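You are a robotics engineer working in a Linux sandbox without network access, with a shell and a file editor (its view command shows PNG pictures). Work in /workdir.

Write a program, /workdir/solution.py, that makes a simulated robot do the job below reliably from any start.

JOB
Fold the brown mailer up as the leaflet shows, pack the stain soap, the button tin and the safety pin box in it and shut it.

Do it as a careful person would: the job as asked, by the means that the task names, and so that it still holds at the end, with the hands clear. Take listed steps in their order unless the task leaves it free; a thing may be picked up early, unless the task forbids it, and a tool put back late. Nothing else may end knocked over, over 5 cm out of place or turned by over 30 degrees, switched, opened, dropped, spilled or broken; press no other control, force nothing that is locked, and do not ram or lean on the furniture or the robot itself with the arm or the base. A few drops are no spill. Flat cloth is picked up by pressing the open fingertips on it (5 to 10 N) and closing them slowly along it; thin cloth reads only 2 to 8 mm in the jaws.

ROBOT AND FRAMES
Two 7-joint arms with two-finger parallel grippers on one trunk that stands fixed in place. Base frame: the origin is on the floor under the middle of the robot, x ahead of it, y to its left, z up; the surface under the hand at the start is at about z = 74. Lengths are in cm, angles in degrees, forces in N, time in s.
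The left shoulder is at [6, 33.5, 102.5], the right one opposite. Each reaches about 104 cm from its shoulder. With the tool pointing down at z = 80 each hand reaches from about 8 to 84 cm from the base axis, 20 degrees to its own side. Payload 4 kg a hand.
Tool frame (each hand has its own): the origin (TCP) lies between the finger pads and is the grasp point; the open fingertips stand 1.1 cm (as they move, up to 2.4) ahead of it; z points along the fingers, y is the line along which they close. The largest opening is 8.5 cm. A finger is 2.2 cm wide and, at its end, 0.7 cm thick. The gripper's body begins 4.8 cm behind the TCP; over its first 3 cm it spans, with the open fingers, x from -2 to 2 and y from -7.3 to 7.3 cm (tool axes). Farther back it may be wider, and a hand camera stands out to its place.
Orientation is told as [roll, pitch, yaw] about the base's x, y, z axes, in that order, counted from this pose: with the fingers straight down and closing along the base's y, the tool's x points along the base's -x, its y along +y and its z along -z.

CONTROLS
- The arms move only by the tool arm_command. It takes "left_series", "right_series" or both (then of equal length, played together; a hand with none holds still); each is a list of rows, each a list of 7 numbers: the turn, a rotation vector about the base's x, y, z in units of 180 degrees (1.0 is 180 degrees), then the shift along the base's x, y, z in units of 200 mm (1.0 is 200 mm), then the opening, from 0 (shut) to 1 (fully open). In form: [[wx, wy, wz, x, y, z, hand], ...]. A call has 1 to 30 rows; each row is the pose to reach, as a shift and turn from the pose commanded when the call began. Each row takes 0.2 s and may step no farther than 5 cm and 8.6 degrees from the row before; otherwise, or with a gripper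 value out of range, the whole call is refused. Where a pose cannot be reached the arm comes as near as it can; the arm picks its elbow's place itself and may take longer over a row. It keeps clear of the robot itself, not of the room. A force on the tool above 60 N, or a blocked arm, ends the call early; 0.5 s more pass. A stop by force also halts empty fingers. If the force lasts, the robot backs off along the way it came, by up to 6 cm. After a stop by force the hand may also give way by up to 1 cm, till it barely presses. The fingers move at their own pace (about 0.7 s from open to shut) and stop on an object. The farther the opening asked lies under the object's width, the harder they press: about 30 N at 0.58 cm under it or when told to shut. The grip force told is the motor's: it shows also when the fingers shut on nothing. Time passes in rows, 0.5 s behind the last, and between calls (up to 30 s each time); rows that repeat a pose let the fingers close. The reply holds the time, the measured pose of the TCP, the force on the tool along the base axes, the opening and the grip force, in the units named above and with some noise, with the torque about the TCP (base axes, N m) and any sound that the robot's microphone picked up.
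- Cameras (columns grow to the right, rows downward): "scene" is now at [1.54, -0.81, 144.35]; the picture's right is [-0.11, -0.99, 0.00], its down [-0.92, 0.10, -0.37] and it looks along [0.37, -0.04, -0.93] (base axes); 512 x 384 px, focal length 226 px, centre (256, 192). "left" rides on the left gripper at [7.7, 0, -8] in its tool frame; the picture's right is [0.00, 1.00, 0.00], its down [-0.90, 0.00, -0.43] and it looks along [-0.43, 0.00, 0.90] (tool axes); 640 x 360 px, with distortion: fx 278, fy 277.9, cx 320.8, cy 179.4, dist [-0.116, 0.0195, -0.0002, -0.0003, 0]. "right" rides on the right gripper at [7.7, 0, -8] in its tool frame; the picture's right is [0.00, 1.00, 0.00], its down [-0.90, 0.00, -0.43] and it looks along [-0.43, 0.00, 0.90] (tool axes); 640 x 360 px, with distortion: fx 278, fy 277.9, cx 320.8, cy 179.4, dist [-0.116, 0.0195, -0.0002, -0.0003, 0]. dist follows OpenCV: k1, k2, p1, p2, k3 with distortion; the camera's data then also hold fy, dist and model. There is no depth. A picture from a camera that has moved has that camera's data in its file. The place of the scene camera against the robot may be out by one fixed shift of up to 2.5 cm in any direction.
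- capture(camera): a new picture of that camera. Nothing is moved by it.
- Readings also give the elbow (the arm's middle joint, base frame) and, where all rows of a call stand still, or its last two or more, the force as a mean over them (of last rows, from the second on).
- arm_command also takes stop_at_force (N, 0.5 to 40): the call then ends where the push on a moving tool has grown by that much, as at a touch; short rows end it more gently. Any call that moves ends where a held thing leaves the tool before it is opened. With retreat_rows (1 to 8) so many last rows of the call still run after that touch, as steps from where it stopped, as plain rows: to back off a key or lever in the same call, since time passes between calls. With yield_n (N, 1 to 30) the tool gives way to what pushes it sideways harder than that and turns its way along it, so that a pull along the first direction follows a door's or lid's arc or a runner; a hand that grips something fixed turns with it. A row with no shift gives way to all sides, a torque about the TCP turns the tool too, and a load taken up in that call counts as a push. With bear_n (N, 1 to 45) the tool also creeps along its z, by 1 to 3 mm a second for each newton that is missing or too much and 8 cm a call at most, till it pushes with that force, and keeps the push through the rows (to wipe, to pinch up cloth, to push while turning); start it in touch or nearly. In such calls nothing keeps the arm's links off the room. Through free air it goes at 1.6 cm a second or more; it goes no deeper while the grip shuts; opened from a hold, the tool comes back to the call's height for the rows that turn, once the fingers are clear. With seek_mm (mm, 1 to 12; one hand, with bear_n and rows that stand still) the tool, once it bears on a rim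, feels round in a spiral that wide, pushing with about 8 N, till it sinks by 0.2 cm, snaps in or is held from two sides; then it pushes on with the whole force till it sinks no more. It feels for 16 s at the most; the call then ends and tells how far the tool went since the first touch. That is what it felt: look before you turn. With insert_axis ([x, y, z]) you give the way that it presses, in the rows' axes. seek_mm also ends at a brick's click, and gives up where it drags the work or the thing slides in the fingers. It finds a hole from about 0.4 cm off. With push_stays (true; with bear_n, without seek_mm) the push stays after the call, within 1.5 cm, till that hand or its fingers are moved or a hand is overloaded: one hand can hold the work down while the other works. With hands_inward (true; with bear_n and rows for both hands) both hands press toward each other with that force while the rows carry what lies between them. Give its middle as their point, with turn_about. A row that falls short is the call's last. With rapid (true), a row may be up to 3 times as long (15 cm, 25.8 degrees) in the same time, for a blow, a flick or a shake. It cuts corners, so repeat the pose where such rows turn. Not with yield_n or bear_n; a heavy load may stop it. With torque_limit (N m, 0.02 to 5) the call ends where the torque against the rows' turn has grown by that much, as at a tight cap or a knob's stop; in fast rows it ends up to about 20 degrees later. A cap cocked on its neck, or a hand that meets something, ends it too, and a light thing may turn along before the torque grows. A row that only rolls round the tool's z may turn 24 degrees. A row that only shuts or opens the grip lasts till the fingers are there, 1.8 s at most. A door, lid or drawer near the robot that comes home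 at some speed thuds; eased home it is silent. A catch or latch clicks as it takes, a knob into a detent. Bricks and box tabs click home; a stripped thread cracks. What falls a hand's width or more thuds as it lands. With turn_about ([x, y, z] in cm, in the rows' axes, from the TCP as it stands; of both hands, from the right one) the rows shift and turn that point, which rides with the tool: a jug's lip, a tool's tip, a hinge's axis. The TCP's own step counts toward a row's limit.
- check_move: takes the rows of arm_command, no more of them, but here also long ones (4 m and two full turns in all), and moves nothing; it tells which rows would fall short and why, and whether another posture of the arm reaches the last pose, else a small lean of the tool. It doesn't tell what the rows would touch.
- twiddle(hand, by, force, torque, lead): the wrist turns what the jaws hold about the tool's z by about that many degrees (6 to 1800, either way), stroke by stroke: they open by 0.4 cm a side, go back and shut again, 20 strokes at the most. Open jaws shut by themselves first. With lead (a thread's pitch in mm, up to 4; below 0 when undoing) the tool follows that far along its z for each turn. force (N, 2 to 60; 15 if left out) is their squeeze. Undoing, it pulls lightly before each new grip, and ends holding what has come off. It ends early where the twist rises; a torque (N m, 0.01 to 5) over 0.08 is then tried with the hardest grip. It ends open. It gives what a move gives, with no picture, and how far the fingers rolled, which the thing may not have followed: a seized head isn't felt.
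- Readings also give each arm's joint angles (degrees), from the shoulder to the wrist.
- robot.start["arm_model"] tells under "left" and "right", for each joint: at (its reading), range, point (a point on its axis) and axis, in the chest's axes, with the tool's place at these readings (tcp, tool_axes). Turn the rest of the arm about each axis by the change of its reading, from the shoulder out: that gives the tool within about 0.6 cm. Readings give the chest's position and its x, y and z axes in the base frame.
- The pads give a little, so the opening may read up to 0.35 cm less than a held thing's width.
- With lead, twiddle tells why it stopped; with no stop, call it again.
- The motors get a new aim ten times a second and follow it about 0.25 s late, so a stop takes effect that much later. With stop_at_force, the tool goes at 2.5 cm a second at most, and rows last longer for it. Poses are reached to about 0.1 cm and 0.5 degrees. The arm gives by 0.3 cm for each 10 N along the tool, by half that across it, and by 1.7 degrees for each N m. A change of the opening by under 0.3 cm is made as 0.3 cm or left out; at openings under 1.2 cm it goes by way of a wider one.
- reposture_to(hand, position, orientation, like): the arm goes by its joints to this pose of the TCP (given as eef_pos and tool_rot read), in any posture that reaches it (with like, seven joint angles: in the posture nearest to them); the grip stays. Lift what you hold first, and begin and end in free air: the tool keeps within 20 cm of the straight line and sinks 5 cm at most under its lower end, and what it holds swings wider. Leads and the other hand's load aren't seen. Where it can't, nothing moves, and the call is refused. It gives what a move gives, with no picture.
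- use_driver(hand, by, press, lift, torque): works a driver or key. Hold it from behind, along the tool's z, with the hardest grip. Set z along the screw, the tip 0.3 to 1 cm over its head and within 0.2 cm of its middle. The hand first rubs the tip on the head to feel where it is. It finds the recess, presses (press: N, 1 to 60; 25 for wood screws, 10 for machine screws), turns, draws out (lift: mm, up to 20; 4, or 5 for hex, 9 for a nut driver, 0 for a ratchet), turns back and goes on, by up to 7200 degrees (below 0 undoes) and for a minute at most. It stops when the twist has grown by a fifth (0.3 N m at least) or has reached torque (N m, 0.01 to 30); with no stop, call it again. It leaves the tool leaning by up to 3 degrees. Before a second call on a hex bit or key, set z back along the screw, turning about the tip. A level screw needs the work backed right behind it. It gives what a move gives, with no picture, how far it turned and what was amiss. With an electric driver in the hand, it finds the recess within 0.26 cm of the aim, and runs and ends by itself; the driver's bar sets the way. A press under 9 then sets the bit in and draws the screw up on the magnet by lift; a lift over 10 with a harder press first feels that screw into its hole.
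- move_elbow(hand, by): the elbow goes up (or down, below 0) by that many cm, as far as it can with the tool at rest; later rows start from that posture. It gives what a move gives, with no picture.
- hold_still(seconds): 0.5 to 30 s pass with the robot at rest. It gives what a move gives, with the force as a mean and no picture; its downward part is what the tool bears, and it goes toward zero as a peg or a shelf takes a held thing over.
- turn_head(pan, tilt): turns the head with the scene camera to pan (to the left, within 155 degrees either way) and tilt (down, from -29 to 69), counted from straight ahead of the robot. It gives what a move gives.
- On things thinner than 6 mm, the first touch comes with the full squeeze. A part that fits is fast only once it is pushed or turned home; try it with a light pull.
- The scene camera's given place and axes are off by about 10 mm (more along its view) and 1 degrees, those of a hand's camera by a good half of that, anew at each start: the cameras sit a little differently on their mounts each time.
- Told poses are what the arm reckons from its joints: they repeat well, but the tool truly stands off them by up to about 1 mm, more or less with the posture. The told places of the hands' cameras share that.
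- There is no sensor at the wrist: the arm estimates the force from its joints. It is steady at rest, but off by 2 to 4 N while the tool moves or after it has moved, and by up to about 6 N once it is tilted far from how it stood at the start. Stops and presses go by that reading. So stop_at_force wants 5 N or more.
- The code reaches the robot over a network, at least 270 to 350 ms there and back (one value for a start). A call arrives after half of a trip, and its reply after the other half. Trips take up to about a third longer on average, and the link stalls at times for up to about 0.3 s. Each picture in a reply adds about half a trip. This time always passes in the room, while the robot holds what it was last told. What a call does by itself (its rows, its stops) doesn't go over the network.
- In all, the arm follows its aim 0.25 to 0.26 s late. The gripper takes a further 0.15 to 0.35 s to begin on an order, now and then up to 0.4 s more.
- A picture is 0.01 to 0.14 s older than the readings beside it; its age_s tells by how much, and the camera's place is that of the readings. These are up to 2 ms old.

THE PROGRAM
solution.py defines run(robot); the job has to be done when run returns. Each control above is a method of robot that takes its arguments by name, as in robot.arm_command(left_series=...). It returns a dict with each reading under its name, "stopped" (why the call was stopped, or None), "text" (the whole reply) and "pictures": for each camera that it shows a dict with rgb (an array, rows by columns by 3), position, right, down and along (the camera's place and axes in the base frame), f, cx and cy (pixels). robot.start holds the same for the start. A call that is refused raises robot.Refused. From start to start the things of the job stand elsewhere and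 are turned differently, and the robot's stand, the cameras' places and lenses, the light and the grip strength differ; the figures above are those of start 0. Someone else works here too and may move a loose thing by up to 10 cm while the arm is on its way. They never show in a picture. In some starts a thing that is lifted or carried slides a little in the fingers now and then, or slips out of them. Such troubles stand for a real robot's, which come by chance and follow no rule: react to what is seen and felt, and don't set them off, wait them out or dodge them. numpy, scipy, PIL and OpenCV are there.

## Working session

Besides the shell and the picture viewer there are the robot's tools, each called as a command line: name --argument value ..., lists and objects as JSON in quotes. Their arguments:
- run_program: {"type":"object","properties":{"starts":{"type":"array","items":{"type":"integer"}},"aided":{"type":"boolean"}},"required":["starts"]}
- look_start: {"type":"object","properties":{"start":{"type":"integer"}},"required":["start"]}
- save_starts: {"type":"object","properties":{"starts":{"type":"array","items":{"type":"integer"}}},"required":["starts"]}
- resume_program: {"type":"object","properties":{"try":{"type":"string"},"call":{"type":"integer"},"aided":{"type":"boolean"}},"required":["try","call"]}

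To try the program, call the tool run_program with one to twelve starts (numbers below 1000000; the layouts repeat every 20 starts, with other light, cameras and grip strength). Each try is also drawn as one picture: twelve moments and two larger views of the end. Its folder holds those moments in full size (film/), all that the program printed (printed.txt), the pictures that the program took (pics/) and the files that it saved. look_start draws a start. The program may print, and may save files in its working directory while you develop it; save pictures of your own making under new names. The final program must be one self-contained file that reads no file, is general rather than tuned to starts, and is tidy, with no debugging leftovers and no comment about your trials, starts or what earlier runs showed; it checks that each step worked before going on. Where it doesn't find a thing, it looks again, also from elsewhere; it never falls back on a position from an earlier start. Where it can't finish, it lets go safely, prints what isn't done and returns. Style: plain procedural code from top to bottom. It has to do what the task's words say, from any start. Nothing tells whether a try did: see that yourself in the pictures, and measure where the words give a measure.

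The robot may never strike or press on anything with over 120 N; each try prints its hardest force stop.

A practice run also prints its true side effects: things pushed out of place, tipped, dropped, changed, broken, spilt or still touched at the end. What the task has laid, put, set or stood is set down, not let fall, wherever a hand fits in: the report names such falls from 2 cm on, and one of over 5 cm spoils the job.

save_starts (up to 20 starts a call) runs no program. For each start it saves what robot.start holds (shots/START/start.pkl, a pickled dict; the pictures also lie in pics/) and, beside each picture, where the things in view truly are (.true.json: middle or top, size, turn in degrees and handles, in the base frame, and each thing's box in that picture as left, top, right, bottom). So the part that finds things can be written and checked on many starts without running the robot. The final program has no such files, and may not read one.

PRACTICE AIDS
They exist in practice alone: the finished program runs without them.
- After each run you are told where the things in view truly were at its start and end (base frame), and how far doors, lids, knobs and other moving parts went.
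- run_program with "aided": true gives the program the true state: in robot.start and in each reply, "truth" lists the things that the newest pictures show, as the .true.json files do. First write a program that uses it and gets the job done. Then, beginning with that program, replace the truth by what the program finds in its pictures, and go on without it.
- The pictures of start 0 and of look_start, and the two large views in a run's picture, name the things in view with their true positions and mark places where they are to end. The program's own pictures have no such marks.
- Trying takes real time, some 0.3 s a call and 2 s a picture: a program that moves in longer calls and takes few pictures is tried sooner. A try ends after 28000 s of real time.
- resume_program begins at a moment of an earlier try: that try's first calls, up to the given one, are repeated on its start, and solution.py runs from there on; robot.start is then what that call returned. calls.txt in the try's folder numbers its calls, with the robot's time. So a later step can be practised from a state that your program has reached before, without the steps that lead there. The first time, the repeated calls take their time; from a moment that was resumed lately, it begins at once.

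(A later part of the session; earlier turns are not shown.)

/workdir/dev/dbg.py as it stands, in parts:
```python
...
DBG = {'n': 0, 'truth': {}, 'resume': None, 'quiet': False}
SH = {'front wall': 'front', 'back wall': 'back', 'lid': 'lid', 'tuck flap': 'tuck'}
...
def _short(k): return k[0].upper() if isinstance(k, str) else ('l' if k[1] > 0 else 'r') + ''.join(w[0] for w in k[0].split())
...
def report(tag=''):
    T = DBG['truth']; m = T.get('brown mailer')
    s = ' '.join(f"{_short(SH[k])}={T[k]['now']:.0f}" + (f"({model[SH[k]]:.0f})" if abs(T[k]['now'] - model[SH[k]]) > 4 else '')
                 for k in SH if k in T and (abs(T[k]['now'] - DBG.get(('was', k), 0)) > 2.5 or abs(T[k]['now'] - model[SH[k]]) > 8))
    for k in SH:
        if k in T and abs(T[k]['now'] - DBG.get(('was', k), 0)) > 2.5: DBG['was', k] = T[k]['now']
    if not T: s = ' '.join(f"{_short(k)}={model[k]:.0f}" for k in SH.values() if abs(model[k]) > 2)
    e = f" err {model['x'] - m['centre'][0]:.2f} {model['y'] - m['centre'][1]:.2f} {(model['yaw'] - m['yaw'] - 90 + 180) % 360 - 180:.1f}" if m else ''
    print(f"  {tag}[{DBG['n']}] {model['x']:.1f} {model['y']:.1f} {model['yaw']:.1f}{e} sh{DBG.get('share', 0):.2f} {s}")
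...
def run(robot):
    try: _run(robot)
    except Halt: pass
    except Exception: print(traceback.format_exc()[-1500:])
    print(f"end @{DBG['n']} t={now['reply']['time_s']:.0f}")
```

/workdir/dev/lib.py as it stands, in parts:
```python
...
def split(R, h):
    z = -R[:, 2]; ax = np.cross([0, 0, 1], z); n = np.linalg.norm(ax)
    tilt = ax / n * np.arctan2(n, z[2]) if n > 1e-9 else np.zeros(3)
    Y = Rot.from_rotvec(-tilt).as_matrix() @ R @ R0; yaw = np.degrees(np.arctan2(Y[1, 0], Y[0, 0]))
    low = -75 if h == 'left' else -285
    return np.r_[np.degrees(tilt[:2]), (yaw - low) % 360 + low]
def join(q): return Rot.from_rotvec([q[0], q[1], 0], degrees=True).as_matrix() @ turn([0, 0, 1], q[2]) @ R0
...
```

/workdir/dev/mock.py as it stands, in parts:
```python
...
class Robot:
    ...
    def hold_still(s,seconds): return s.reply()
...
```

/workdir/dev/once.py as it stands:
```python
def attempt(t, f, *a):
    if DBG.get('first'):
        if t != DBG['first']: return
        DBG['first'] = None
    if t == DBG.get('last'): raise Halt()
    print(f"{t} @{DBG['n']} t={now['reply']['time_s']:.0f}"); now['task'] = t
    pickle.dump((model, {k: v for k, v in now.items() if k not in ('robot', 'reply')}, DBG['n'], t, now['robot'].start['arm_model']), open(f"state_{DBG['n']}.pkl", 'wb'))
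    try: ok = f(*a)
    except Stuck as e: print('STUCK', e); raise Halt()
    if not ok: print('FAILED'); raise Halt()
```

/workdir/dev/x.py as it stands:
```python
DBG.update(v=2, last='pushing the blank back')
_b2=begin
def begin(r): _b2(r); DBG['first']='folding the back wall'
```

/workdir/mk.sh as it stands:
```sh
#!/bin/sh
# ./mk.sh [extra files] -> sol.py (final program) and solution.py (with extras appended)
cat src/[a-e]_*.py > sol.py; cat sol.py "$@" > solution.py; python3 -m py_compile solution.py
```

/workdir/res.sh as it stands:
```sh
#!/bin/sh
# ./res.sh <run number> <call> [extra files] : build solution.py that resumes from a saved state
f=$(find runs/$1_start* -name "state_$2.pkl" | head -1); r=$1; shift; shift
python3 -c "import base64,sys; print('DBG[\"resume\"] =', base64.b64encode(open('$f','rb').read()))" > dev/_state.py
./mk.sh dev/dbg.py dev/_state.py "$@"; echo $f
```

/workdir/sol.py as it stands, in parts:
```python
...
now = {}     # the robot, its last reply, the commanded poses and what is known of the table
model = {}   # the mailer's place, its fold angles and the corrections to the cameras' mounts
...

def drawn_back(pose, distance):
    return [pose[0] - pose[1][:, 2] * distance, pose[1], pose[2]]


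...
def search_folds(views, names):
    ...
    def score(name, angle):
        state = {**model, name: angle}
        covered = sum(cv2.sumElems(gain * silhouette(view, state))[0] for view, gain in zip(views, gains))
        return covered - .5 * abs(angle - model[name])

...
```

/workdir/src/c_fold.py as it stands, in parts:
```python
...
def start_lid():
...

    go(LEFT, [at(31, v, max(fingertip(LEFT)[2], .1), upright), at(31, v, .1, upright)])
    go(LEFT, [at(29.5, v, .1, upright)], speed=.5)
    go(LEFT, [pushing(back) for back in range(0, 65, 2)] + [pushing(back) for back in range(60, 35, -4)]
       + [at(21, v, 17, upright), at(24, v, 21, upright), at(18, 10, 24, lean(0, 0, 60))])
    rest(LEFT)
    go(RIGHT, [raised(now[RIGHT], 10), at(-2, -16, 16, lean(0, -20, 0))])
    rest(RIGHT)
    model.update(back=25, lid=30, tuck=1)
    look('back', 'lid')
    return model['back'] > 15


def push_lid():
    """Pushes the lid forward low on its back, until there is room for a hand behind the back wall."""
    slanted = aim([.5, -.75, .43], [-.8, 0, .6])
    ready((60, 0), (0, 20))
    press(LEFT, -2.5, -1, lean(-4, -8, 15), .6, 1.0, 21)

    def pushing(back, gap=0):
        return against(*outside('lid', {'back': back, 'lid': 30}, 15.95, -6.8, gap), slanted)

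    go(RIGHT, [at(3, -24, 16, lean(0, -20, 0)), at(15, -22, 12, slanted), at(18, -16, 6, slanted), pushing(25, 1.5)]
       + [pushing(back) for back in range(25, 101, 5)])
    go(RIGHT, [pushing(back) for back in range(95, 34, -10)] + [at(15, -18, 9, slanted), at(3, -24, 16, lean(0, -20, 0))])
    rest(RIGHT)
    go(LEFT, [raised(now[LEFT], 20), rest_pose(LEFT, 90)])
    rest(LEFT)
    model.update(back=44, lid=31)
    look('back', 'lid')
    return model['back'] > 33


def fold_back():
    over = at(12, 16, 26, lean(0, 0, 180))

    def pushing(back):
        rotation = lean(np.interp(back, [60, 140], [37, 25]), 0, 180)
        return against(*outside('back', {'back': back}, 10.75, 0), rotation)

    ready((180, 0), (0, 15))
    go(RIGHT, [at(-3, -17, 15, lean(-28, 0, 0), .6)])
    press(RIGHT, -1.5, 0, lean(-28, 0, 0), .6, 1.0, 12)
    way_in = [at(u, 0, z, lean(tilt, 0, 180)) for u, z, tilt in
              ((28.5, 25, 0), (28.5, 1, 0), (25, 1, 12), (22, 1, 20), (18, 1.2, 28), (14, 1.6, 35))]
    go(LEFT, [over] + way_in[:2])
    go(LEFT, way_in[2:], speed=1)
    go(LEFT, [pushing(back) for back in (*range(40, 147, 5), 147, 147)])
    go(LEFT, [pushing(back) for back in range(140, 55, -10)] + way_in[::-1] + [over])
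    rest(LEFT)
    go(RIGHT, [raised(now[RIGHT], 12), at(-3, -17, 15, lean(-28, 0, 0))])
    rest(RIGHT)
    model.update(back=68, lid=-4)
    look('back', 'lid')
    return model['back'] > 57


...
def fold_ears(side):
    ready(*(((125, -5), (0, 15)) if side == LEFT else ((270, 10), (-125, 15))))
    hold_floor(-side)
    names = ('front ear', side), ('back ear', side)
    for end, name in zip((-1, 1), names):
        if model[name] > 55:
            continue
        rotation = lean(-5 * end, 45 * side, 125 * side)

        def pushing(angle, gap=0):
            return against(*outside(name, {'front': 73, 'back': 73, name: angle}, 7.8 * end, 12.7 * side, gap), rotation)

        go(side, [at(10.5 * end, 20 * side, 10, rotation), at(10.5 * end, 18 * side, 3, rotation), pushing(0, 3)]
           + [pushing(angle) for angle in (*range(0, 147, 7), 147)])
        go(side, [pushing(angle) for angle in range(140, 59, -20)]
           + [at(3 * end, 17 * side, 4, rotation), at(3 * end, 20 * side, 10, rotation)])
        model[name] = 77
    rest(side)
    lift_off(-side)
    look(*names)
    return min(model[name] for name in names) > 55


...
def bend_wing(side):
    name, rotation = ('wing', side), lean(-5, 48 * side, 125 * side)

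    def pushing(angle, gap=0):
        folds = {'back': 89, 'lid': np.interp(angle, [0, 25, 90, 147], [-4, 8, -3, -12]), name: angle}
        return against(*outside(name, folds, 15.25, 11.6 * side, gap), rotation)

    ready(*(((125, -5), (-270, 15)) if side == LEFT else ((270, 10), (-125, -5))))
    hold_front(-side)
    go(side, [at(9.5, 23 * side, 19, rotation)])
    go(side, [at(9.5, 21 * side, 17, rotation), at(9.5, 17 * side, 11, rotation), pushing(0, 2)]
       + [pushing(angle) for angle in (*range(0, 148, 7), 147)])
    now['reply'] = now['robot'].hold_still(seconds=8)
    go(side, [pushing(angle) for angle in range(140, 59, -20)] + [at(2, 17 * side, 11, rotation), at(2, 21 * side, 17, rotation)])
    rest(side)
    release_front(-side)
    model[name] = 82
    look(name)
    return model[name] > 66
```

resume_program --try "066_start0" --call 154 --aided true

```text
start 0: the program ran to its end; ended at 408 s after 24 calls; force stops 0; side effects: none; picture: runs/067_start0/film.png
truly, at the start (base frame, cm): brown mailer middle [33.7, 11.9, 74.1], turned -116.0 degrees; stain soap middle [37.2, -19.4, 75.7], turned -80.0 degrees; brown mailer inside top [34.1, 11.7, 74.3], turned -116.0 degrees; button tin middle [28.2, -20.4, 75.7], turned -84.0 degrees; safety pin box middle [45.6, -18.4, 75.7], turned -89.0 degrees; brown mailer left back ear middle [46.5, 18.5, 74.1], turned to 0.0 degrees (shut 90.0, open 0.0); goods board middle [37.2, -19.4, 74.4], turned -84.0 degrees; brown mailer left outer wall middle [39.2, 23.1, 74.1], turned to -0.0 degrees (shut 90.0, open 0.0); brown mailer back wall middle [41.7, 8.0, 74.1], turned to -0.0 degrees (shut 90.0, open 0.0); brown mailer left wall top middle [40.7, 26.3, 74.1], turned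 to 0.0 degrees (shut 90.0, open 0.0); brown mailer left lid wing middle [54.0, 13.7, 74.1], turned to 0.0 degrees (shut 90.0, open 0.0); brown mailer left inner wall middle [42.2, 29.4, 74.1], turned to 0.0 degrees (shut 90.0, open 0.0); brown mailer lid middle [49.4, 4.3, 74.1], turned to -0.0 degrees (shut 90.0, open 0.0); brown mailer left front ear middle [30.9, 26.0, 74.1], turned to -0.0 degrees (shut 90.0, open 0.0); brown mailer right lid wing middle [44.9, -5.2, 74.1], turned to 0.0 degrees (shut 90.0, open 0.0); brown mailer front wall middle [25.8, 15.7, 74.1], turned to 0.0 degrees (shut 90.0, open 0.0)
truly, at the end (base frame, cm): brown mailer middle [30.9, 12.8, 74.1], turned -90.0 degrees; stain soap middle [37.2, -19.4, 75.7], turned -80.0 degrees; brown mailer inside top [31.3, 12.8, 74.3], turned -90.0 degrees; button tin middle [28.2, -20.4, 75.7], turned -84.0 degrees; safety pin box middle [45.6, -18.4, 75.7], turned -89.0 degrees; brown mailer right lid wing middle [42.4, 2.3, 84.3], turned to 0.1 degrees (shut 90.0, open 0.0); brown mailer left lid wing middle [42.3, 23.4, 84.3], turned to 0.0 degrees (shut 90.0, open 0.0); brown mailer right inner wall middle [30.9, -6.6, 74.2], turned to -0.0 degrees (shut 90.0, open 0.0); brown mailer left inner wall middle [30.8, 32.2, 74.2], turned to -0.1 degrees (shut 90.0, open 0.0); brown mailer right wall top middle [30.9, -3.2, 74.2], turned to 0.6 degrees (shut 90.0, open 0.0); brown mailer left wall top middle [30.8, 28.8, 74.2], turned to 0.7 degrees (shut 90.0, open 0.0); brown mailer left front ear middle [24.1, 24.3, 77.0], turned to -1.0 degrees (shut 90.0, open 0.0); brown mailer right front ear middle [24.2, 1.3, 77.0], turned to -1.0 degrees (shut 90.0, open 0.0); brown mailer right back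 ear middle [37.8, 1.3, 76.9], turned to -1.1 degrees (shut 90.0, open 0.0); brown mailer left back ear middle [37.7, 24.3, 76.9], turned to -1.1 degrees (shut 90.0, open 0.0); brown mailer left outer wall middle [30.8, 25.3, 74.2], turned to 0.0 degrees (shut 90.0, open 0.0)
truly, parts that move: brown mailer left back ear turns from 90 (shut) to 0 (open) degrees: 0 at the start, -5.5 to 0.4 on the way, -1.1 at the end; brown mailer left outer wall turns from 90 (shut) to 0 (open) degrees: -0 at the start, -0 to -0 on the way, 0 at the end; brown mailer back wall turns from 90 (shut) to 0 (open) degrees: -0 at the start, -0 to 137.6 on the way, 66.3 at the end; brown mailer left wall top turns from 90 (shut) to 0 (open) degrees: 0 at the start, 0 to 0.8 on the way, 0.7 at the end; brown mailer left lid wing turns from 90 (shut) to 0 (open) degrees: 0 at the start, 0 to 0 on the way, 0 at the end; brown mailer left inner wall turns from 90 (shut) to 0 (open) degrees: 0 at the start, -0.1 to 0 on the way, -0.1 at the end; brown mailer lid turns from 90 (shut) to 0 (open) degrees: -0 at the start, -35.8 to 33.6 on the way, -13.2 at the end; brown mailer left front ear turns from 90 (shut) to 0 (open) degrees: -0 at the start, -1.1 to -0 on the way, -1 at the end
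folding the back wall @154 t=353
    155 l[-0.06 22.01 21.04]F[ 0  2 -1] r[  0.03 -22.02  21.06]F[ 0  2 -1] 
    157 r[ -3.43 -16.99  15.8 ]F[-1  3 -1] 
    159 r[-0.54  0.01  1.79]F[-1  3 -2] F=70 B=34 L=15 lfe=-1 lt=1 rfe=-1 box[0.  0.1]-0
    161 r[-0.51  0.06  0.77]F[-2  0 12]  box[0.  0.1]-0
    163 l[28.56  0.01  2.4 ]F[0 0 0] r[-0.5   0.06  0.77]F[-2  0 13] T=1 box[0.  0.1]-0
    165 l[13.92 -0.03  1.64]F[1 0 0] r[-0.5   0.07  0.77]F[-2  0 13] B=42 L=17 box[0.  0.1]-0
    167 l[ 2.9  -0.05  3.27]F[ 7  3 10] r[-0.52  0.09  0.77]F[-3  0 14] B=138 L=-36 lbe=-6 rbe=-6 box[0.  0.1]-0
    169 l[11.95 16.   26.05]F[0 1 0] r[-0.51  0.09  0.77]F[-2  0 14] B=67 L=-13 lbe=-1 rbe=-1 box[0.  0.1]-0
    171 l[-0.02 22.   19.77]F[0 2 0] r[-0.51  0.1   0.77]F[-2  0 14]  box[0.  0.1]-0
    173 r[-0.54  0.06  8.94]F[-2  3 -2]  box[0.  0.1]-0
    174 r[ -3.04 -17.    15.01]F[ 1  4 -1] 
    175 r[ -0.18 -21.72  19.38]F[-1  2 -1] 
    176 r[  0.04 -22.    20.98]F[ 0  2 -2] 
  [178] 30.8 12.7 0.4 err -0.11 -0.06 0.4 sh0.96 
end @178 t=407
```

```bash
cd /workdir; python3 - <<'E'
from dev.ed import *
fn(C,'push_lid','')
sub(C,"model.update(back=68, lid=-4)","model.update(back=67, lid=-10)")
sub(C,"model.update(back=25, lid=30, tuck=1)","model.update(back=32, lid=18, tuck=1)")
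sub(C,"return model['back'] > 15","return model['back'] > 15 and model['back'] + model['lid'] > 40")
sub('dev/dbg.py',"    except Halt: pass\n","    except Halt: pickle.dump((model, {k: v for k, v in now.items() if k not in ('robot', 'reply')}, DBG['n'], DBG.get('last'), now['robot'].start['arm_model']), open(f\"state_{DBG['n']}.pkl\", 'wb'))\n")
E
echo "DBG.update(v=0)" > dev/x.py; ./mk.sh dev/dbg.py dev/x.py
```

```text
(no output)
```

run_program --starts '[1]' --aided true

```text
start 1: the program ran to its end; ended at 515 s after 180 calls; force stops 0; side effects: none; picture: runs/068_start1/film.png
truly, at the start (base frame, cm): brown mailer middle [36.4, 20.8, 74.1], turned -105.0 degrees; stain soap middle [42.1, -16.6, 75.7], turned -78.0 degrees; brown mailer inside top [36.8, 20.7, 74.3], turned -105.0 degrees; button tin middle [33.2, -17.9, 75.7], turned -82.0 degrees; safety pin box middle [50.6, -15.5, 75.7], turned -87.0 degrees; brown mailer left back ear middle [47.8, 29.6, 74.1], turned to 0.0 degrees (shut 90.0, open 0.0); brown mailer back wall middle [44.9, 18.5, 74.1], turned to -0.0 degrees (shut 90.0, open 0.0); brown mailer left lid wing middle [56.0, 26.3, 74.1], turned to 0.0 degrees (shut 90.0, open 0.0); brown mailer lid middle [53.2, 16.2, 74.1], turned to -0.0 degrees (shut 90.0, open 0.0); brown mailer left outer wall middle [39.7, 32.8, 74.1], turned to -0.0 degrees (shut 90.0, open 0.0); brown mailer left wall top middle [40.6, 36.2, 74.1], turned to 0.0 degrees (shut 90.0, open 0.0); brown mailer tuck flap middle [61.2, 14.0, 74.1], turned to -0.0 degrees (shut 90.0, open 0.0); brown mailer left inner wall middle [41.5, 39.5, 74.1], turned to 0.0 degrees (shut 90.0, open 0.0); brown mailer right back ear middle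 [41.7, 7.4, 74.1], turned to 0.0 degrees (shut 90.0, open 0.0); brown mailer right lid wing middle [50.5, 6.0, 74.1], turned to 0.0 degrees (shut 90.0, open 0.0); goods board middle [42.1, -16.6, 74.4], turned -82.0 degrees
truly, at the end (base frame, cm): brown mailer middle [43.5, 20.2, 74.1], turned -91.0 degrees; stain soap middle [42.1, -16.6, 75.7], turned -78.0 degrees; brown mailer inside top [43.9, 20.2, 74.3], turned -91.0 degrees; button tin middle [33.2, -17.9, 75.7], turned -82.0 degrees; safety pin box middle [50.6, -15.5, 75.7], turned -87.0 degrees; brown mailer left lid wing middle [55.8, 30.6, 84.0], turned to 0.0 degrees (shut 90.0, open 0.0); brown mailer right lid wing middle [55.5, 9.5, 84.0], turned to 0.0 degrees (shut 90.0, open 0.0); brown mailer left inner wall middle [43.7, 39.6, 74.2], turned to -0.1 degrees (shut 90.0, open 0.0); brown mailer right inner wall middle [43.2, 0.8, 74.2], turned to -0.0 degrees (shut 90.0, open 0.0); brown mailer left front ear middle [38.7, 29.6, 78.0], turned to 82.0 degrees (shut 90.0, open 0.0); brown mailer left back ear middle [48.8, 29.7, 78.0], turned to 77.6 degrees (shut 90.0, open 0.0); brown mailer left wall top middle [43.7, 36.2, 74.2], turned to 0.4 degrees (shut 90.0, open 0.0); brown mailer right wall top middle [43.3, 4.2, 74.2], turned to 0.7 degrees (shut 90.0, open 0.0); brown mailer right front ear middle [36.3, 8.8, 76.8], turned to -0.8 degrees (shut 90.0, open 0.0); brown mailer right back ear middle [50.6, 8.6, 76.7], turned to -1.0 degrees (shut 90.0, open 0.0); brown mailer left outer wall middle [43.6, 32.7, 74.2], turned to 0.1 degrees (shut 90.0, open 0.0)
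truly, parts that move: brown mailer left back ear turns from 90 (shut) to 0 (open) degrees: 0 at the start, -5.7 to 143.9 on the way, 77.6 at the end; brown mailer back wall turns from 90 (shut) to 0 (open) degrees: -0 at the start, -0 to 137.9 on the way, 57.9 at the end; brown mailer left lid wing turns from 90 (shut) to 0 (open) degrees: 0 at the start, 0 to 0 on the way, 0 at the end; brown mailer lid turns from 90 (shut) to 0 (open) degrees: -0 at the start, -36.7 to 56.9 on the way, -3.4 at the end; brown mailer left outer wall turns from 90 (shut) to 0 (open) degrees: -0 at the start, -0.1 to 0.5 on the way, 0.1 at the end; brown mailer left wall top turns from 90 (shut) to 0 (open) degrees: 0 at the start, 0 to 0.9 on the way, 0.4 at the end; brown mailer tuck flap turns from 90 (shut) to 0 (open) degrees: -0 at the start, -0 to 6.7 on the way, 1.2 at the end; brown mailer left inner wall turns from 90 (shut) to 0 (open) degrees: 0 at the start, -0.1 to 0 on the way, -0.1 at the end
  survey [22] 36.4 20.8 -15.4 err -0.02 0.04 -0.4 sh0.96 
  edge 24.75
squaring the blank @22 t=56
  [32] 39.3 16.5 -2.0 err -0.05 -0.01 -0.0 sh0.98 
folding the front wall @32 t=81
  [53] 40.1 16.4 -1.1 err -0.02 0.04 -0.1 sh0.98 
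pulling the blank forward @53 t=143
  [64] 35.3 15.3 -0.4 err -0.01 -0.02 -0.4 sh0.98 
  [74] 34.5 15.1 -0.1 err -0.01 -0.03 -0.1 sh0.98 
lifting the lid @74 t=194
  [102] 34.2 15.2 0.2 err 0.01 0.04 0.2 sh0.95 
folding the back wall @102 t=273
  [118] 34.1 15.3 0.3 err -0.05 -0.04 0.3 sh0.93 
pushing the blank back @118 t=326
  [129] 42.2 18.3 -0.9 err -0.01 -0.01 0.1 sh0.94 
  [139] 42.8 18.5 -0.2 err -0.08 0.08 -0.2 sh0.94 
folding the left ears @139 t=380
  [154] 43.0 19.0 -0.3 err -0.08 0.00 -0.3 sh0.95 lfe=78(49) lbe=74(61)
  [166] 43.2 19.6 -0.5 err -0.09 -0.00 -0.5 sh0.95 lfe=82(66) lbe=74(49)
  [178] 43.4 20.2 -0.8 err -0.08 0.04 0.2 sh0.93 lfe=82(72) lbe=78(30)
Not done, from folding the left ears on: it failed three times
end @180 t=515
```

```bash
cd /workdir; cat > dev/ov.py <<'E'
"""python3 dev/ov.py run state_call pic1 pic2.. : overlay a saved model on pictures"""
import sys,glob,json,pickle,numpy as np,cv2
G={}; exec(open('/workdir/sol.py').read(),G); now,model=G['now'],G['model']
def rundir(r): return glob.glob(f'/workdir/runs/{r}*')[0]
def load_state(r,c):
    m,n,*_=pickle.load(open(f'{rundir(r)}/state_{c}.pkl','rb')); model.update(m); now.update(n)
def picture(f):
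    j=json.load(open(f[:-4]+'.json')); j['rgb']=cv2.imread(f)[...,::-1].copy(); return j
def view(f): return G['prepare'](picture(f),1 if 'left' in f.split('/')[-1] else -1)
def draw(v,state,lines=True):
    im=np.clip(v['rgb'][...,::-1],0,255).astype(np.uint8).copy()
    if lines:
        for p in G['project'](v,state,G['outline_points'](state)[0]): cv2.circle(im,tuple(np.round(p*8).astype(int)),6,(255,0,0),-1,cv2.LINE_AA,3)
    return im
def crop(v,im,state,size=(480,360),pad=30):
    p=G['project'](v,state,G['outline_points'](state)[0]); lo=np.maximum(p.min(0)-pad,0).astype(int); hi=np.minimum(p.max(0)+pad,(800,450)).astype(int)
    a=im[lo[1]:hi[1],lo[0]:hi[0]][::-1,::-1]; s=min(size[0]/a.shape[1],size[1]/a.shape[0]); a=cv2.resize(a,None,fx=s,fy=s,interpolation=cv2.INTER_CUBIC)
    o=np.zeros((size[1],size[0],3),np.uint8); o[:a.shape[0],:a.shape[1]]=a[:size[1],:size[0]]; return o
if __name__=='__main__':
    load_state(sys.argv[1],sys.argv[2]); ims=[]
    for a in sys.argv[3:]:
        for f in sorted(glob.glob(f'{rundir(sys.argv[1])}/pics/{a}*.png')):
            v=view(f); ims.append(crop(v,draw(v,model),model,(640,420)))
    cv2.imwrite('/workdir/v/m.png',np.hstack(ims))
E
ls runs/068_start1/pics | grep png | tr '\n' ' '; cat runs/068_start1/pics/007_left.json
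```

```text
000_left.png 000_right.png 000_scene.png 008_left.png 010_left.png 013_left.png 015_left.png 020_right.png 022_right.png 025_right.png 027_right.png 043_left.png 044_right.png 072_left.png 073_right.png 086_left.png 087_right.png 098_left.png 099_right.png 132_left.png 133_right.png 151_left.png 152_right.png 163_left.png 164_right.png 174_left.png 175_right.png 191_left.png 192_right.png 205_left.png 206_right.png 218_left.png 219_right.png cat: runs/068_start1/pics/007_left.json: No such file or directory
```

```bash
cd /workdir; python3 - <<'E'
from dev.ov import *
load_state('068',139); R=rundir('068'); ims=[]
model.update({'x':43.08,'y':19,'yaw':0,('front ear',1):78,('back ear',1):74})
print({k:round(v) for k,v in model.items() if k in G['PANELS'] and abs(v)>1})
for n in ('191_left','192_right'):
    v=view(f'{R}/pics/{n}.png'); ims.append(np.vstack([crop(v,draw(v,model,l),model,(700,440)) for l in (0,1)]))
cv2.imwrite('v/m.png',np.hstack(ims))
E
```

```text
{'front': 68, 'back': 60, 'lid': -2, 'tuck': 2, ('front ear', 1): 78, ('back ear', 1): 74}
```

View /workdir/v/m.png

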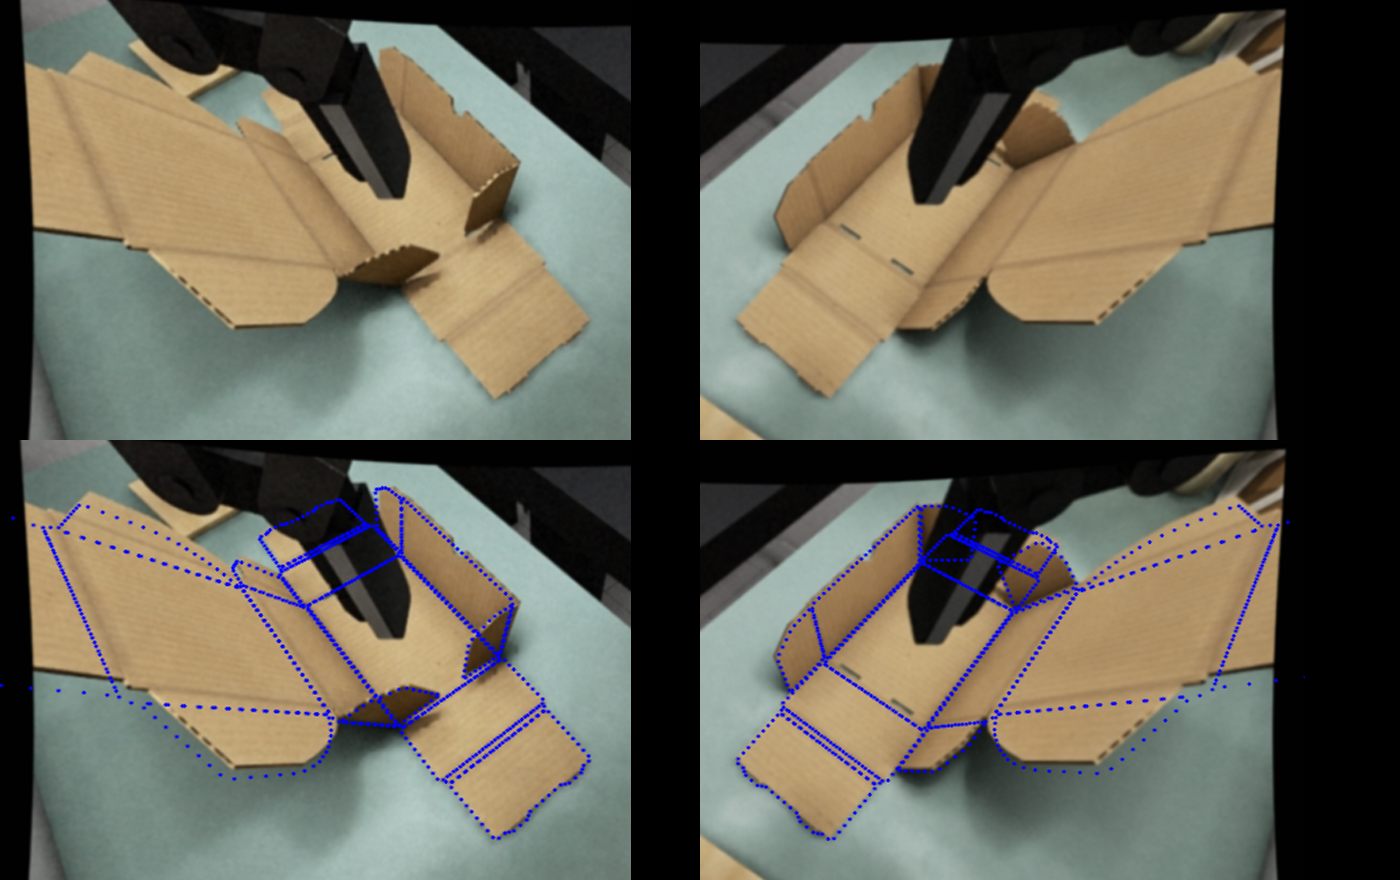

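```bash
cd /workdir; python3 - <<'E'
from dev.ed import *
sub(B,"return covered - .5 * abs(angle - model[name])","return covered - 3 * abs(angle - model[name])")
sub('dev/dbg.py',"    if not T: s =","""    s += ' |' + ''.join(f" {_short(k)}{model[k]:.0f}" for k in SH.values() if abs(model[k] - DBG.get(('m', k), 0)) > 1.5)
    DBG.update({('m', k): model[k] for k in SH.values() if abs(model[k] - DBG.get(('m', k), 0)) > 1.5})
    if 0: s =""")
E
./mk.sh; python3 - <<'E'
from dev.ov import *
R=rundir('068')
def show(): print({(k if isinstance(k,str) else k[0]+str(k[1])):round(v) for k,v in model.items() if k in G['PANELS'] and abs(v)>1}, np.round([model[k] for k in('x','y','yaw')],2))
for c in (74,102,118,139): load_state('068',c); show()
load_state('068',118)
for a,b in ((163,164),(174,175)):
    model.update(x=42.3,y=18.3)
    print(G['locate']([view(f'{R}/pics/{a}_left.png'),view(f'{R}/pics/{b}_right.png')],('back','lid'))); show()
for a,b in ((174,175),(191,192),(205,206),(218,219)):
    model.update({('front ear',1):77,('back ear',1):77})
    print(G['locate']([view(f'{R}/pics/{a}_left.png'),view(f'{R}/pics/{b}_right.png')],(('front ear',1),('back ear',1)))); show()
E
```

```text
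{'front': 67} [34.49 15.07 -0.13]
{'front': 67, 'back': 22, 'lid': 26, 'tuck': 4} [34.21 15.24  0.2 ]
{'front': 67, 'back': 65, 'lid': -1, 'tuck': 2} [34.15 15.26  0.3 ]
{'front': 68, 'back': 60, 'lid': -2, 'tuck': 2} [42.82 18.48 -0.2 ]
True
{'front': 68, 'back': 59, 'lid': -1, 'tuck': 1} [42.18 18.29 -0.94]
True
{'front': 68, 'back': 60, 'lid': -2, 'tuck': 2} [42.82 18.48 -0.21]
True
{'front': 69, 'back': 60, 'lid': -3, 'tuck': 3, 'front ear1': -2, 'back ear1': -1} [42.82 18.48 -0.21]
True
{'front': 63, 'back': 62, 'lid': -2, 'tuck': 3, 'front ear1': 77, 'back ear1': 61} [43.02 19.02 -0.35]
True
{'front': 62, 'back': 62, 'lid': -3, 'tuck': 4, 'front ear1': 78, 'back ear1': 62} [43.21 19.6  -0.48]
True
{'front': 62, 'back': 58, 'lid': -3, 'tuck': 4, 'front ear1': 78, 'back ear1': 55} [43.42 20.24 -0.76]
```

```bash
cd /workdir; python3 - <<'E'
from dev.ed import *
sub(C,"        if model[name] > 55:","        if model[name] > 40:")
sub(C,"for name in names) > 55","for name in names) > 40")
sub(C,"""(*range(40, 147, 5), 147, 147)])
""","""(*range(40, 147, 5), 147)])
    wait(20)
""")
sub(C,"now['reply'] = now['robot'].hold_still(seconds=8)","wait(8)")
sub(A,"def drawn_back(","""def wait(seconds):
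    now['reply'] = now['robot'].hold_still(seconds=seconds)


def drawn_back(""")
E
echo "DBG.update(v=0)" > dev/x.py; ./mk.sh dev/dbg.py dev/x.py
```

```text
(no output)
```

run_program --starts '[2]' --aided true

```text
start 2: the program ran to its end; ended at 1047 s after 414 calls; force stops 0; side effects: none; picture: runs/069_start2/film.png
truly, at the start (base frame, cm): brown mailer middle [46.0, 11.9, 74.1], turned -116.0 degrees; stain soap middle [47.5, -25.9, 75.7], turned -120.0 degrees; brown mailer inside top [46.4, 11.7, 74.3], turned -116.0 degrees; button tin middle [40.1, -20.8, 75.7], turned -124.0 degrees; safety pin box middle [54.6, -30.7, 75.7], turned -129.0 degrees; goods board middle [47.5, -25.9, 74.4], turned -124.0 degrees; brown mailer back wall middle [53.9, 8.0, 74.1], turned to -0.0 degrees (shut 90.0, open 0.0); brown mailer left back ear middle [58.9, 18.4, 74.1], turned to 0.0 degrees (shut 90.0, open 0.0); brown mailer lid middle [61.7, 4.2, 74.1], turned to -0.0 degrees (shut 90.0, open 0.0); brown mailer left outer wall middle [51.6, 23.1, 74.1], turned to -0.0 degrees (shut 90.0, open 0.0); brown mailer left lid wing middle [66.4, 13.6, 74.1], turned to 0.0 degrees (shut 90.0, open 0.0); brown mailer right back ear middle [48.7, -2.2, 74.1], turned to 0.0 degrees (shut 90.0, open 0.0); brown mailer left wall top middle [53.1, 26.2, 74.1], turned to 0.0 degrees (shut 90.0, open 0.0); brown mailer front wall middle [38.2, 15.8, 74.1], turned to 0.0 degrees (shut 90.0, open 0.0); brown mailer right outer wall middle [40.5, 0.7, 74.1], turned to -0.0 degrees (shut 90.0, open 0.0); brown mailer right lid wing middle [57.0, -5.3, 74.1], turned to 0.0 degrees (shut 90.0, open 0.0)
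truly, at the end (base frame, cm): brown mailer middle [44.2, 28.9, 74.1], turned -93.0 degrees; stain soap middle [47.5, -25.9, 75.7], turned -120.0 degrees; brown mailer inside top [44.6, 28.8, 74.3], turned -93.0 degrees; button tin middle [40.1, -20.8, 75.7], turned -124.0 degrees; safety pin box middle [54.6, -30.7, 75.7], turned -129.0 degrees; brown mailer left inner wall middle [45.1, 45.2, 80.7], turned to 1.1 degrees (shut 90.0, open 0.0); brown mailer left lid wing middle [55.2, 38.8, 84.8], turned to -0.3 degrees (shut 90.0, open 0.0); brown mailer left wall top middle [45.1, 43.8, 77.6], turned to 33.7 degrees (shut 90.0, open 0.0); brown mailer left front ear middle [40.4, 38.6, 77.8], turned to 78.4 degrees (shut 90.0, open 0.0); brown mailer left back ear middle [48.8, 37.9, 77.7], turned to 83.3 degrees (shut 90.0, open 0.0); brown mailer left outer wall middle [44.9, 40.9, 75.7], turned to 30.0 degrees (shut 90.0, open 0.0); brown mailer lid middle [54.6, 28.3, 84.8], turned to -17.5 degrees (shut 90.0, open 0.0); brown mailer tuck flap middle [59.1, 28.0, 91.7], turned to 1.0 degrees (shut 90.0, open 0.0); brown mailer right inner wall middle [43.2, 11.6, 78.9], turned to -0.0 degrees (shut 90.0, open 0.0); brown mailer front wall middle [37.5, 29.2, 77.1], turned to 69.9 degrees (shut 90.0, open 0.0); brown mailer back wall middle [50.7, 28.5, 77.2], turned to 74.2 degrees (shut 90.0, open 0.0)
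truly, parts that move: brown mailer back wall turns from 90 (shut) to 0 (open) degrees: -0 at the start, -0 to 138.1 on the way, 74.2 at the end; brown mailer left back ear turns from 90 (shut) to 0 (open) degrees: 0 at the start, -6.6 to 159 on the way, 83.3 at the end; brown mailer lid turns from 90 (shut) to 0 (open) degrees: -0 at the start, -36.5 to 26.6 on the way, -17.5 at the end; brown mailer left outer wall turns from 90 (shut) to 0 (open) degrees: -0 at the start, -0.1 to 34 on the way, 30 at the end; brown mailer left lid wing turns from 90 (shut) to 0 (open) degrees: 0 at the start, -0.4 to 0 on the way, -0.3 at the end; brown mailer right back ear turns from 90 (shut) to 0 (open) degrees: 0 at the start, -6.6 to 146 on the way, 74.3 at the end; brown mailer left wall top turns from 90 (shut) to 0 (open) degrees: 0 at the start, 0 to 43.1 on the way, 33.7 at the end; brown mailer front wall turns from 90 (shut) to 0 (open) degrees: 0 at the start, 0 to 135.5 on the way, 69.9 at the end
sh0.92  |
  edge 24.75
squaring the blank @22 t=54
  [32] 42.9 11.6 -13.5 err 0.01 -0.12 0.5 sh0.98  |
  [41] 41.8 11.5 -8.7 err 0.05 -0.07 0.3 sh0.98  |
  [50] 41.4 11.5 -7.1 err 0.00 -0.09 -0.1 sh0.98  |
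  [60] 41.1 11.5 -6.2 err -0.07 -0.09 -0.2 sh0.98  |
squaring the blank: the mailer does not slide into place
  [65] 41.1 11.5 -6.3 err -0.05 -0.09 -0.3 sh0.98  |
  [74] 40.9 11.5 -5.3 err 0.03 -0.07 -0.3 sh0.98  |
  [84] 40.8 11.5 -4.7 err -0.01 -0.09 0.3 sh0.98  |
  [93] 40.6 11.5 -4.0 err 0.04 -0.08 -0.0 sh0.98  |
  [104] 40.5 11.5 -3.2 err 0.06 -0.10 -0.2 sh0.98  |
squaring the blank: the mailer does not slide into place
  [109] 40.4 11.5 -3.2 err 0.04 -0.10 -0.2 sh0.98  |
  [118] 40.3 11.5 -2.6 err -0.02 -0.08 0.4 sh0.98  |
  [128] 40.2 11.5 -2.2 err -0.01 -0.10 -0.2 sh0.98  |
folding the front wall @128 t=283
  [149] 40.8 11.5 -1.2 err 0.02 -0.04 -0.2 sh0.98  | F71
pulling the blank forward @149 t=345
  [160] 35.3 11.2 -0.5 err -0.05 -0.03 0.5 sh0.97  |
  [170] 34.5 11.1 -0.2 err -0.00 -0.04 -0.2 sh0.98  |
lifting the lid @170 t=396
  [199] 34.6 11.2 -0.0 err 0.03 -0.07 -0.0 sh0.97  | F69 B35 L13 T2
folding the back wall @199 t=477
  [216] 34.5 11.3 0.3 err -0.08 -0.02 0.3 sh0.92  | B74 L-13
pushing the blank back @216 t=549
  [227] 42.1 12.8 -0.7 err -0.11 -0.08 0.3 sh0.94  | B70
  [236] 42.8 13.0 -0.3 err -0.03 -0.02 0.7 sh0.95  |
folding the left ears @236 t=602
  [252] 42.8 12.9 -0.2 err -0.04 -0.06 0.8 sh0.95 lfe=79 lbe=84(78) | F63 B73 L-10 T-0 lfe78 lbe78
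folding the right ears @252 t=656
  [268] 42.9 13.0 -0.3 err -0.04 -0.04 0.7 sh0.94 rfe=75 rbe=75 | F65 B69 rfe72 rbe72
raising the right wall @268 t=704
  [288] 43.2 13.3 -0.2 err -0.04 -0.04 0.8 sh0.93 ro=34 rt=34 | B68 T1 lbe80 ro34 rt37
raising the left wall @288 t=761
  [310] 43.6 12.6 -1.5 err 0.09 -0.07 0.5 sh0.93 lo=34 lt=34(30) | L-14 lo34 lt30 li6 ro32 ri-2
rolling the right wall @310 t=836
  [352] 43.6 12.6 -1.5 err -0.31 -8.17 0.5 sh0.30 F=70(88) B=74(88) L=-17 lo=31 rt=44(88) ri=0(92) | F88 B88 rfe90 rbe90 ro89 rt88 ri92
rolling the right wall: the mailer is not to be seen
  [357] 43.8 20.9 -2.5 err -0.13 0.06 -0.5 sh0.76 ri=0(92) | F72 B73 L-16 ro84
  [399] 43.8 20.9 -2.5 err -0.43 -8.04 0.5 sh0.17 F=70(88) B=74(88) rt=47(88) ri=-0(92) | F88 B88 ro89
rolling the right wall: the mailer is not to be seen
  [412] 43.8 20.9 -2.5 err -0.43 -8.04 0.5 sh0.15 F=70(88) B=74(88) rt=47(88) ri=-0(92) |
Not done, from rolling the right wall on: the mailer is not to be seen
end @414 t=1047
```

```bash
cd /workdir; sed -n 157,218p dev/st.py; grep -n "side_up\|roll2\|ear_hold\|seat" dev/e21.py | head -20; grep -n "Ro=\|Lo=" runs/047*/printed.txt | cut -c1-150 | sed -n '1,400p' | awk 'NR%3==0' | head -30; echo "DBG.update(v=2, last='rolling the left wall')" > dev/x.py; ./res.sh 069 310 dev/once.py dev/x.py
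```

```text
def side_up(s):
    h = 'left' if s > 0 else 'right'; n = 'L' if s > 0 else 'R'; R = lean(0, 0, 90 * s); inner, one, two, st = side_tools(s, 0)
    def cfg(O, rho): return {n + 'o': O, n + 't': rho - min(15, rho / 2), n + 'i': min(15, rho / 2)}
    go(h, [at(0, s * 24.7, 14, R), at(0, s * 24.7, 1, R)])
    go(h, [at(0, s * 24.7, -.25, R)] * 3, speed=.4); z0 = tip(h)[2]
    for v in (23.15, 22.85, 22.55):
        go(h, [at(0, s * 24.7 if v > 23 else s * (v + .3), z0 - .04, R)] + [at(0, s * v, z0 - .04, R)] * 3, speed=.4); e = s * tip(h)[1]
        if e - v > .25: break
    print('edge', z0, e)
    def polar(p, d): return at(0, s * (e - 13.15 + (13.15 - d) * cd(p)), z0 - .04 + (13.15 - d) * sd(p), R)
    go(h, [polar(0, .3)] * 2 + [polar(p, .3) for p in range(1, 12)] + [polar(11, .3), polar(9, .15), polar(6, 0), polar(3, -.5), polar(2, -1), polar(0, -1)])
    K = [(0, .28), (10, .3), (19, .42), (28, .72)]
    st('one', go(h, [polar(0, -.3)] + [polar(0, .28)] * 3 + [polar(*k) for a, b in zip(K, K[1:]) for k in np.linspace(a, b, 9)[1:]]))
    st('down', go(h, [polar(20, .3), polar(10, 0), at(0, s * 24.3, 1.5, R), at(0, s * 24.3, .15, R)], speed=1))
    def edge(O, rho):
        P = spot(n + 'i', cfg(O, rho), 0, s * 22.45, -.1)[0]
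        P = P - unit(P - A(0, s * 9.3, .15)) * .3
        return at(0, P[1] + s * 1.05, max(.15, P[2] - .9), R)
    K = [(0, 8), (10, 20), (15, 32), (12, 55), (6, 88)]
    st('two', go(h, [edge(0, 8)] * 2 + [edge(*k) for a, b in zip(K, K[1:]) for k in np.linspace(a, b, 6)[1:]]))
    R2 = lean(0, 48 * s, 90 * s)
    st('rel', go(h, [edge(2, 70), edge(0, 50), at(0, s * 23.5, 4, R), at(0, s * 23, 3, R2)]))
    def face(O, rho, d): return touch(*spot(n + 'i', cfg(O, rho), 0, s * (16.3 + d)), R2)
    low = lambda v: tips(0, s * v, .15, R2, 0)
    go(h, [low(21), low(18)], speed=1.5)
    K = [(3, 42, 2.2), (25, 50, 2), (55, 55, 2), (84, 60, 2)]
    st('up', go(h, [face(*k) for a, b in zip(K, K[1:]) for k in np.linspace(a, b, 7)[1:]]))
    st('rel', go(h, [face(70, 55, 2), face(55, 48, 2), face(35, 40, 2), at(0, s * 22, 10, R2), at(0, s * 22, 18, R)]))
def ear_hold(s, yaw):
    h = 'left' if s > 0 else 'right'; R = lean(0, 0, yaw)
    def pt(a, dz):
        u = 5.65 + 5.2 * cd(a) - 3.9 * sd(a); z = .15 + 5.2 * sd(a) + 3.9 * cd(a)
        return at(0, s * np.interp(a, [66, 80], [9.8, 9.1]), z + dz, R, 2 * (u - .65) / 8.5)
    go(h, [pt(66, 10), pt(66, 1), pt(66, 1)]); go(h, [pt(66, -.25)] * 2, speed=.3); ang('touch', 'scene', h)
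    for a in (72, 78, 84, 90, 95): r = go(h, [pt(a, -.3)] * 4)
    ang('stop', 'scene', h)
    r = go(h, [pt(89.5, -.3)] * 5); ang(f'eased {r[h + "_gripper_width"]}', 'scene', h)
def roll2(s, yaw, tu, U):
    h = 'left' if s > 0 else 'right'; n = 'L' if s > 0 else 'R'; st = side_tools(s, 0)[3]
    def inner(P, l, w, side):
        R = S['B'] @ turn([1, 0, 0], -s * l) @ join([0, tu, yaw]); y = R[:, 1] * np.sign(R[:, 1] @ S['B'] @ A(0, s, 0)); o = w / 8.5
        p, _, _ = at(*P, R, o); return [p + y * (w / 2 + side), R, o]
    def one(O, rho, d, l, w, side): return inner(spot(n + 'i', side_angles(s, O, rho), U, s * (16.3 + d))[0], l, w, side)
    def two(O, rho, d, r):
        a = side_angles(s, O, rho); I = spot(n + 'i', a, U, s * (16.3 + d))[0]; Q = spot(n + 'o', a, U, s * (9.3 + r))[0]; k = Q - I
        return inner(I, np.degrees(np.arctan2(-k[2], s * k[1])), np.linalg.norm(k), 0)
    st('by', go(h, [inner(A(U, s * 20, 17), 45, 7, .65), inner(A(U, s * 18, 9), 45, 7, .65)]))
    go(h, [one(45, 55, 3.8, 45, 7, .65), one(52, 75, 4, 38, 7, .65)], speed=1)
    st('65', go(h, [one(58, 90, 4.1, 32, 7, .3), one(65, 100, 4.3, 30, 7, 0)], speed=1))
    for k in ((75, 108, 4.5, 3.4), (86, 115, 4.5, 3), (90, 128, 4.5, 2.5), (90, 140, 4.5, 2.2), (90, 160, 4.5, 2)):
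        g = two(*k); r = go(h, [g, g, g], speed=1)
        if k[1] == 140: st(k, r)
        if force(h)[2] > 14: raise Halt()
    def g(z, w, l=0): return at(U, s * (9.45 - max(w, .9) / 2), z, S['B'] @ turn([1, 0, 0], -s * l) @ join([0, tu, yaw]), w / 8.5)
    go(h, [g(1.1, 3.2)] * 4)
    for w, z in ((2.4, 1.1), (1.6, 1.25), (.85, 1.4)): go(h, [g(z, w)] * 4)
    r = go(h, [g(1.4, 0)] * 5); st('shut', r)
    for k in range(3):
        if r[h + '_gripper_width'] < 1.05: break
        r = go(h, [g(1.4, 0, 6), g(1.4, 0, -6), g(1.4, 0, 6), g(1.4, 0), g(1.4, 0)]); st('wiggle', r)
    st('open', go(h, [g(1.4, 3)] * 5))
    return g, st
1:def seat(s, g, st):
9:    side_up(-1)
13:    side_up(1)
18:    ear_hold(1, 270)
19:    g, st = roll2(-1, 0, 0, 0)
21:    seat(-1, g, st); shot('scene'); set_box()
23:    g, st = roll2(1, 180, -15, -.5); go('right', [[None, None, .35]] * 4); rise('right', 9); go('right', [at(-3, -20, 16, lean(0, 0, 0), 0)]); seat(1, g, st); ang('end', 'scene')
17:stop: F=89 B=88 LID=-4 Lfe=85 Lbe=81 Lo=33 Lt=41 Li=1 Ri=1 box[0.  0.  0.2] y-90.0 tilt0 | L[0.11 9.1  4.97] F[-0. -2.  9.] R[  0.01 -19.98  20.07]
34:end: F=89 B=89 LID=-4 T=-1 Lo=90 Lt=90 Li=89 Ro=90 Rt=86 box[ 0.  -0.1  0.1] y-90.0 tilt0 | L[-1.51  8.84  8.99] F[-0. -1. -2.] R[ -2.99 -19.97  16
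runs/069_start2/state_310.pkl
```

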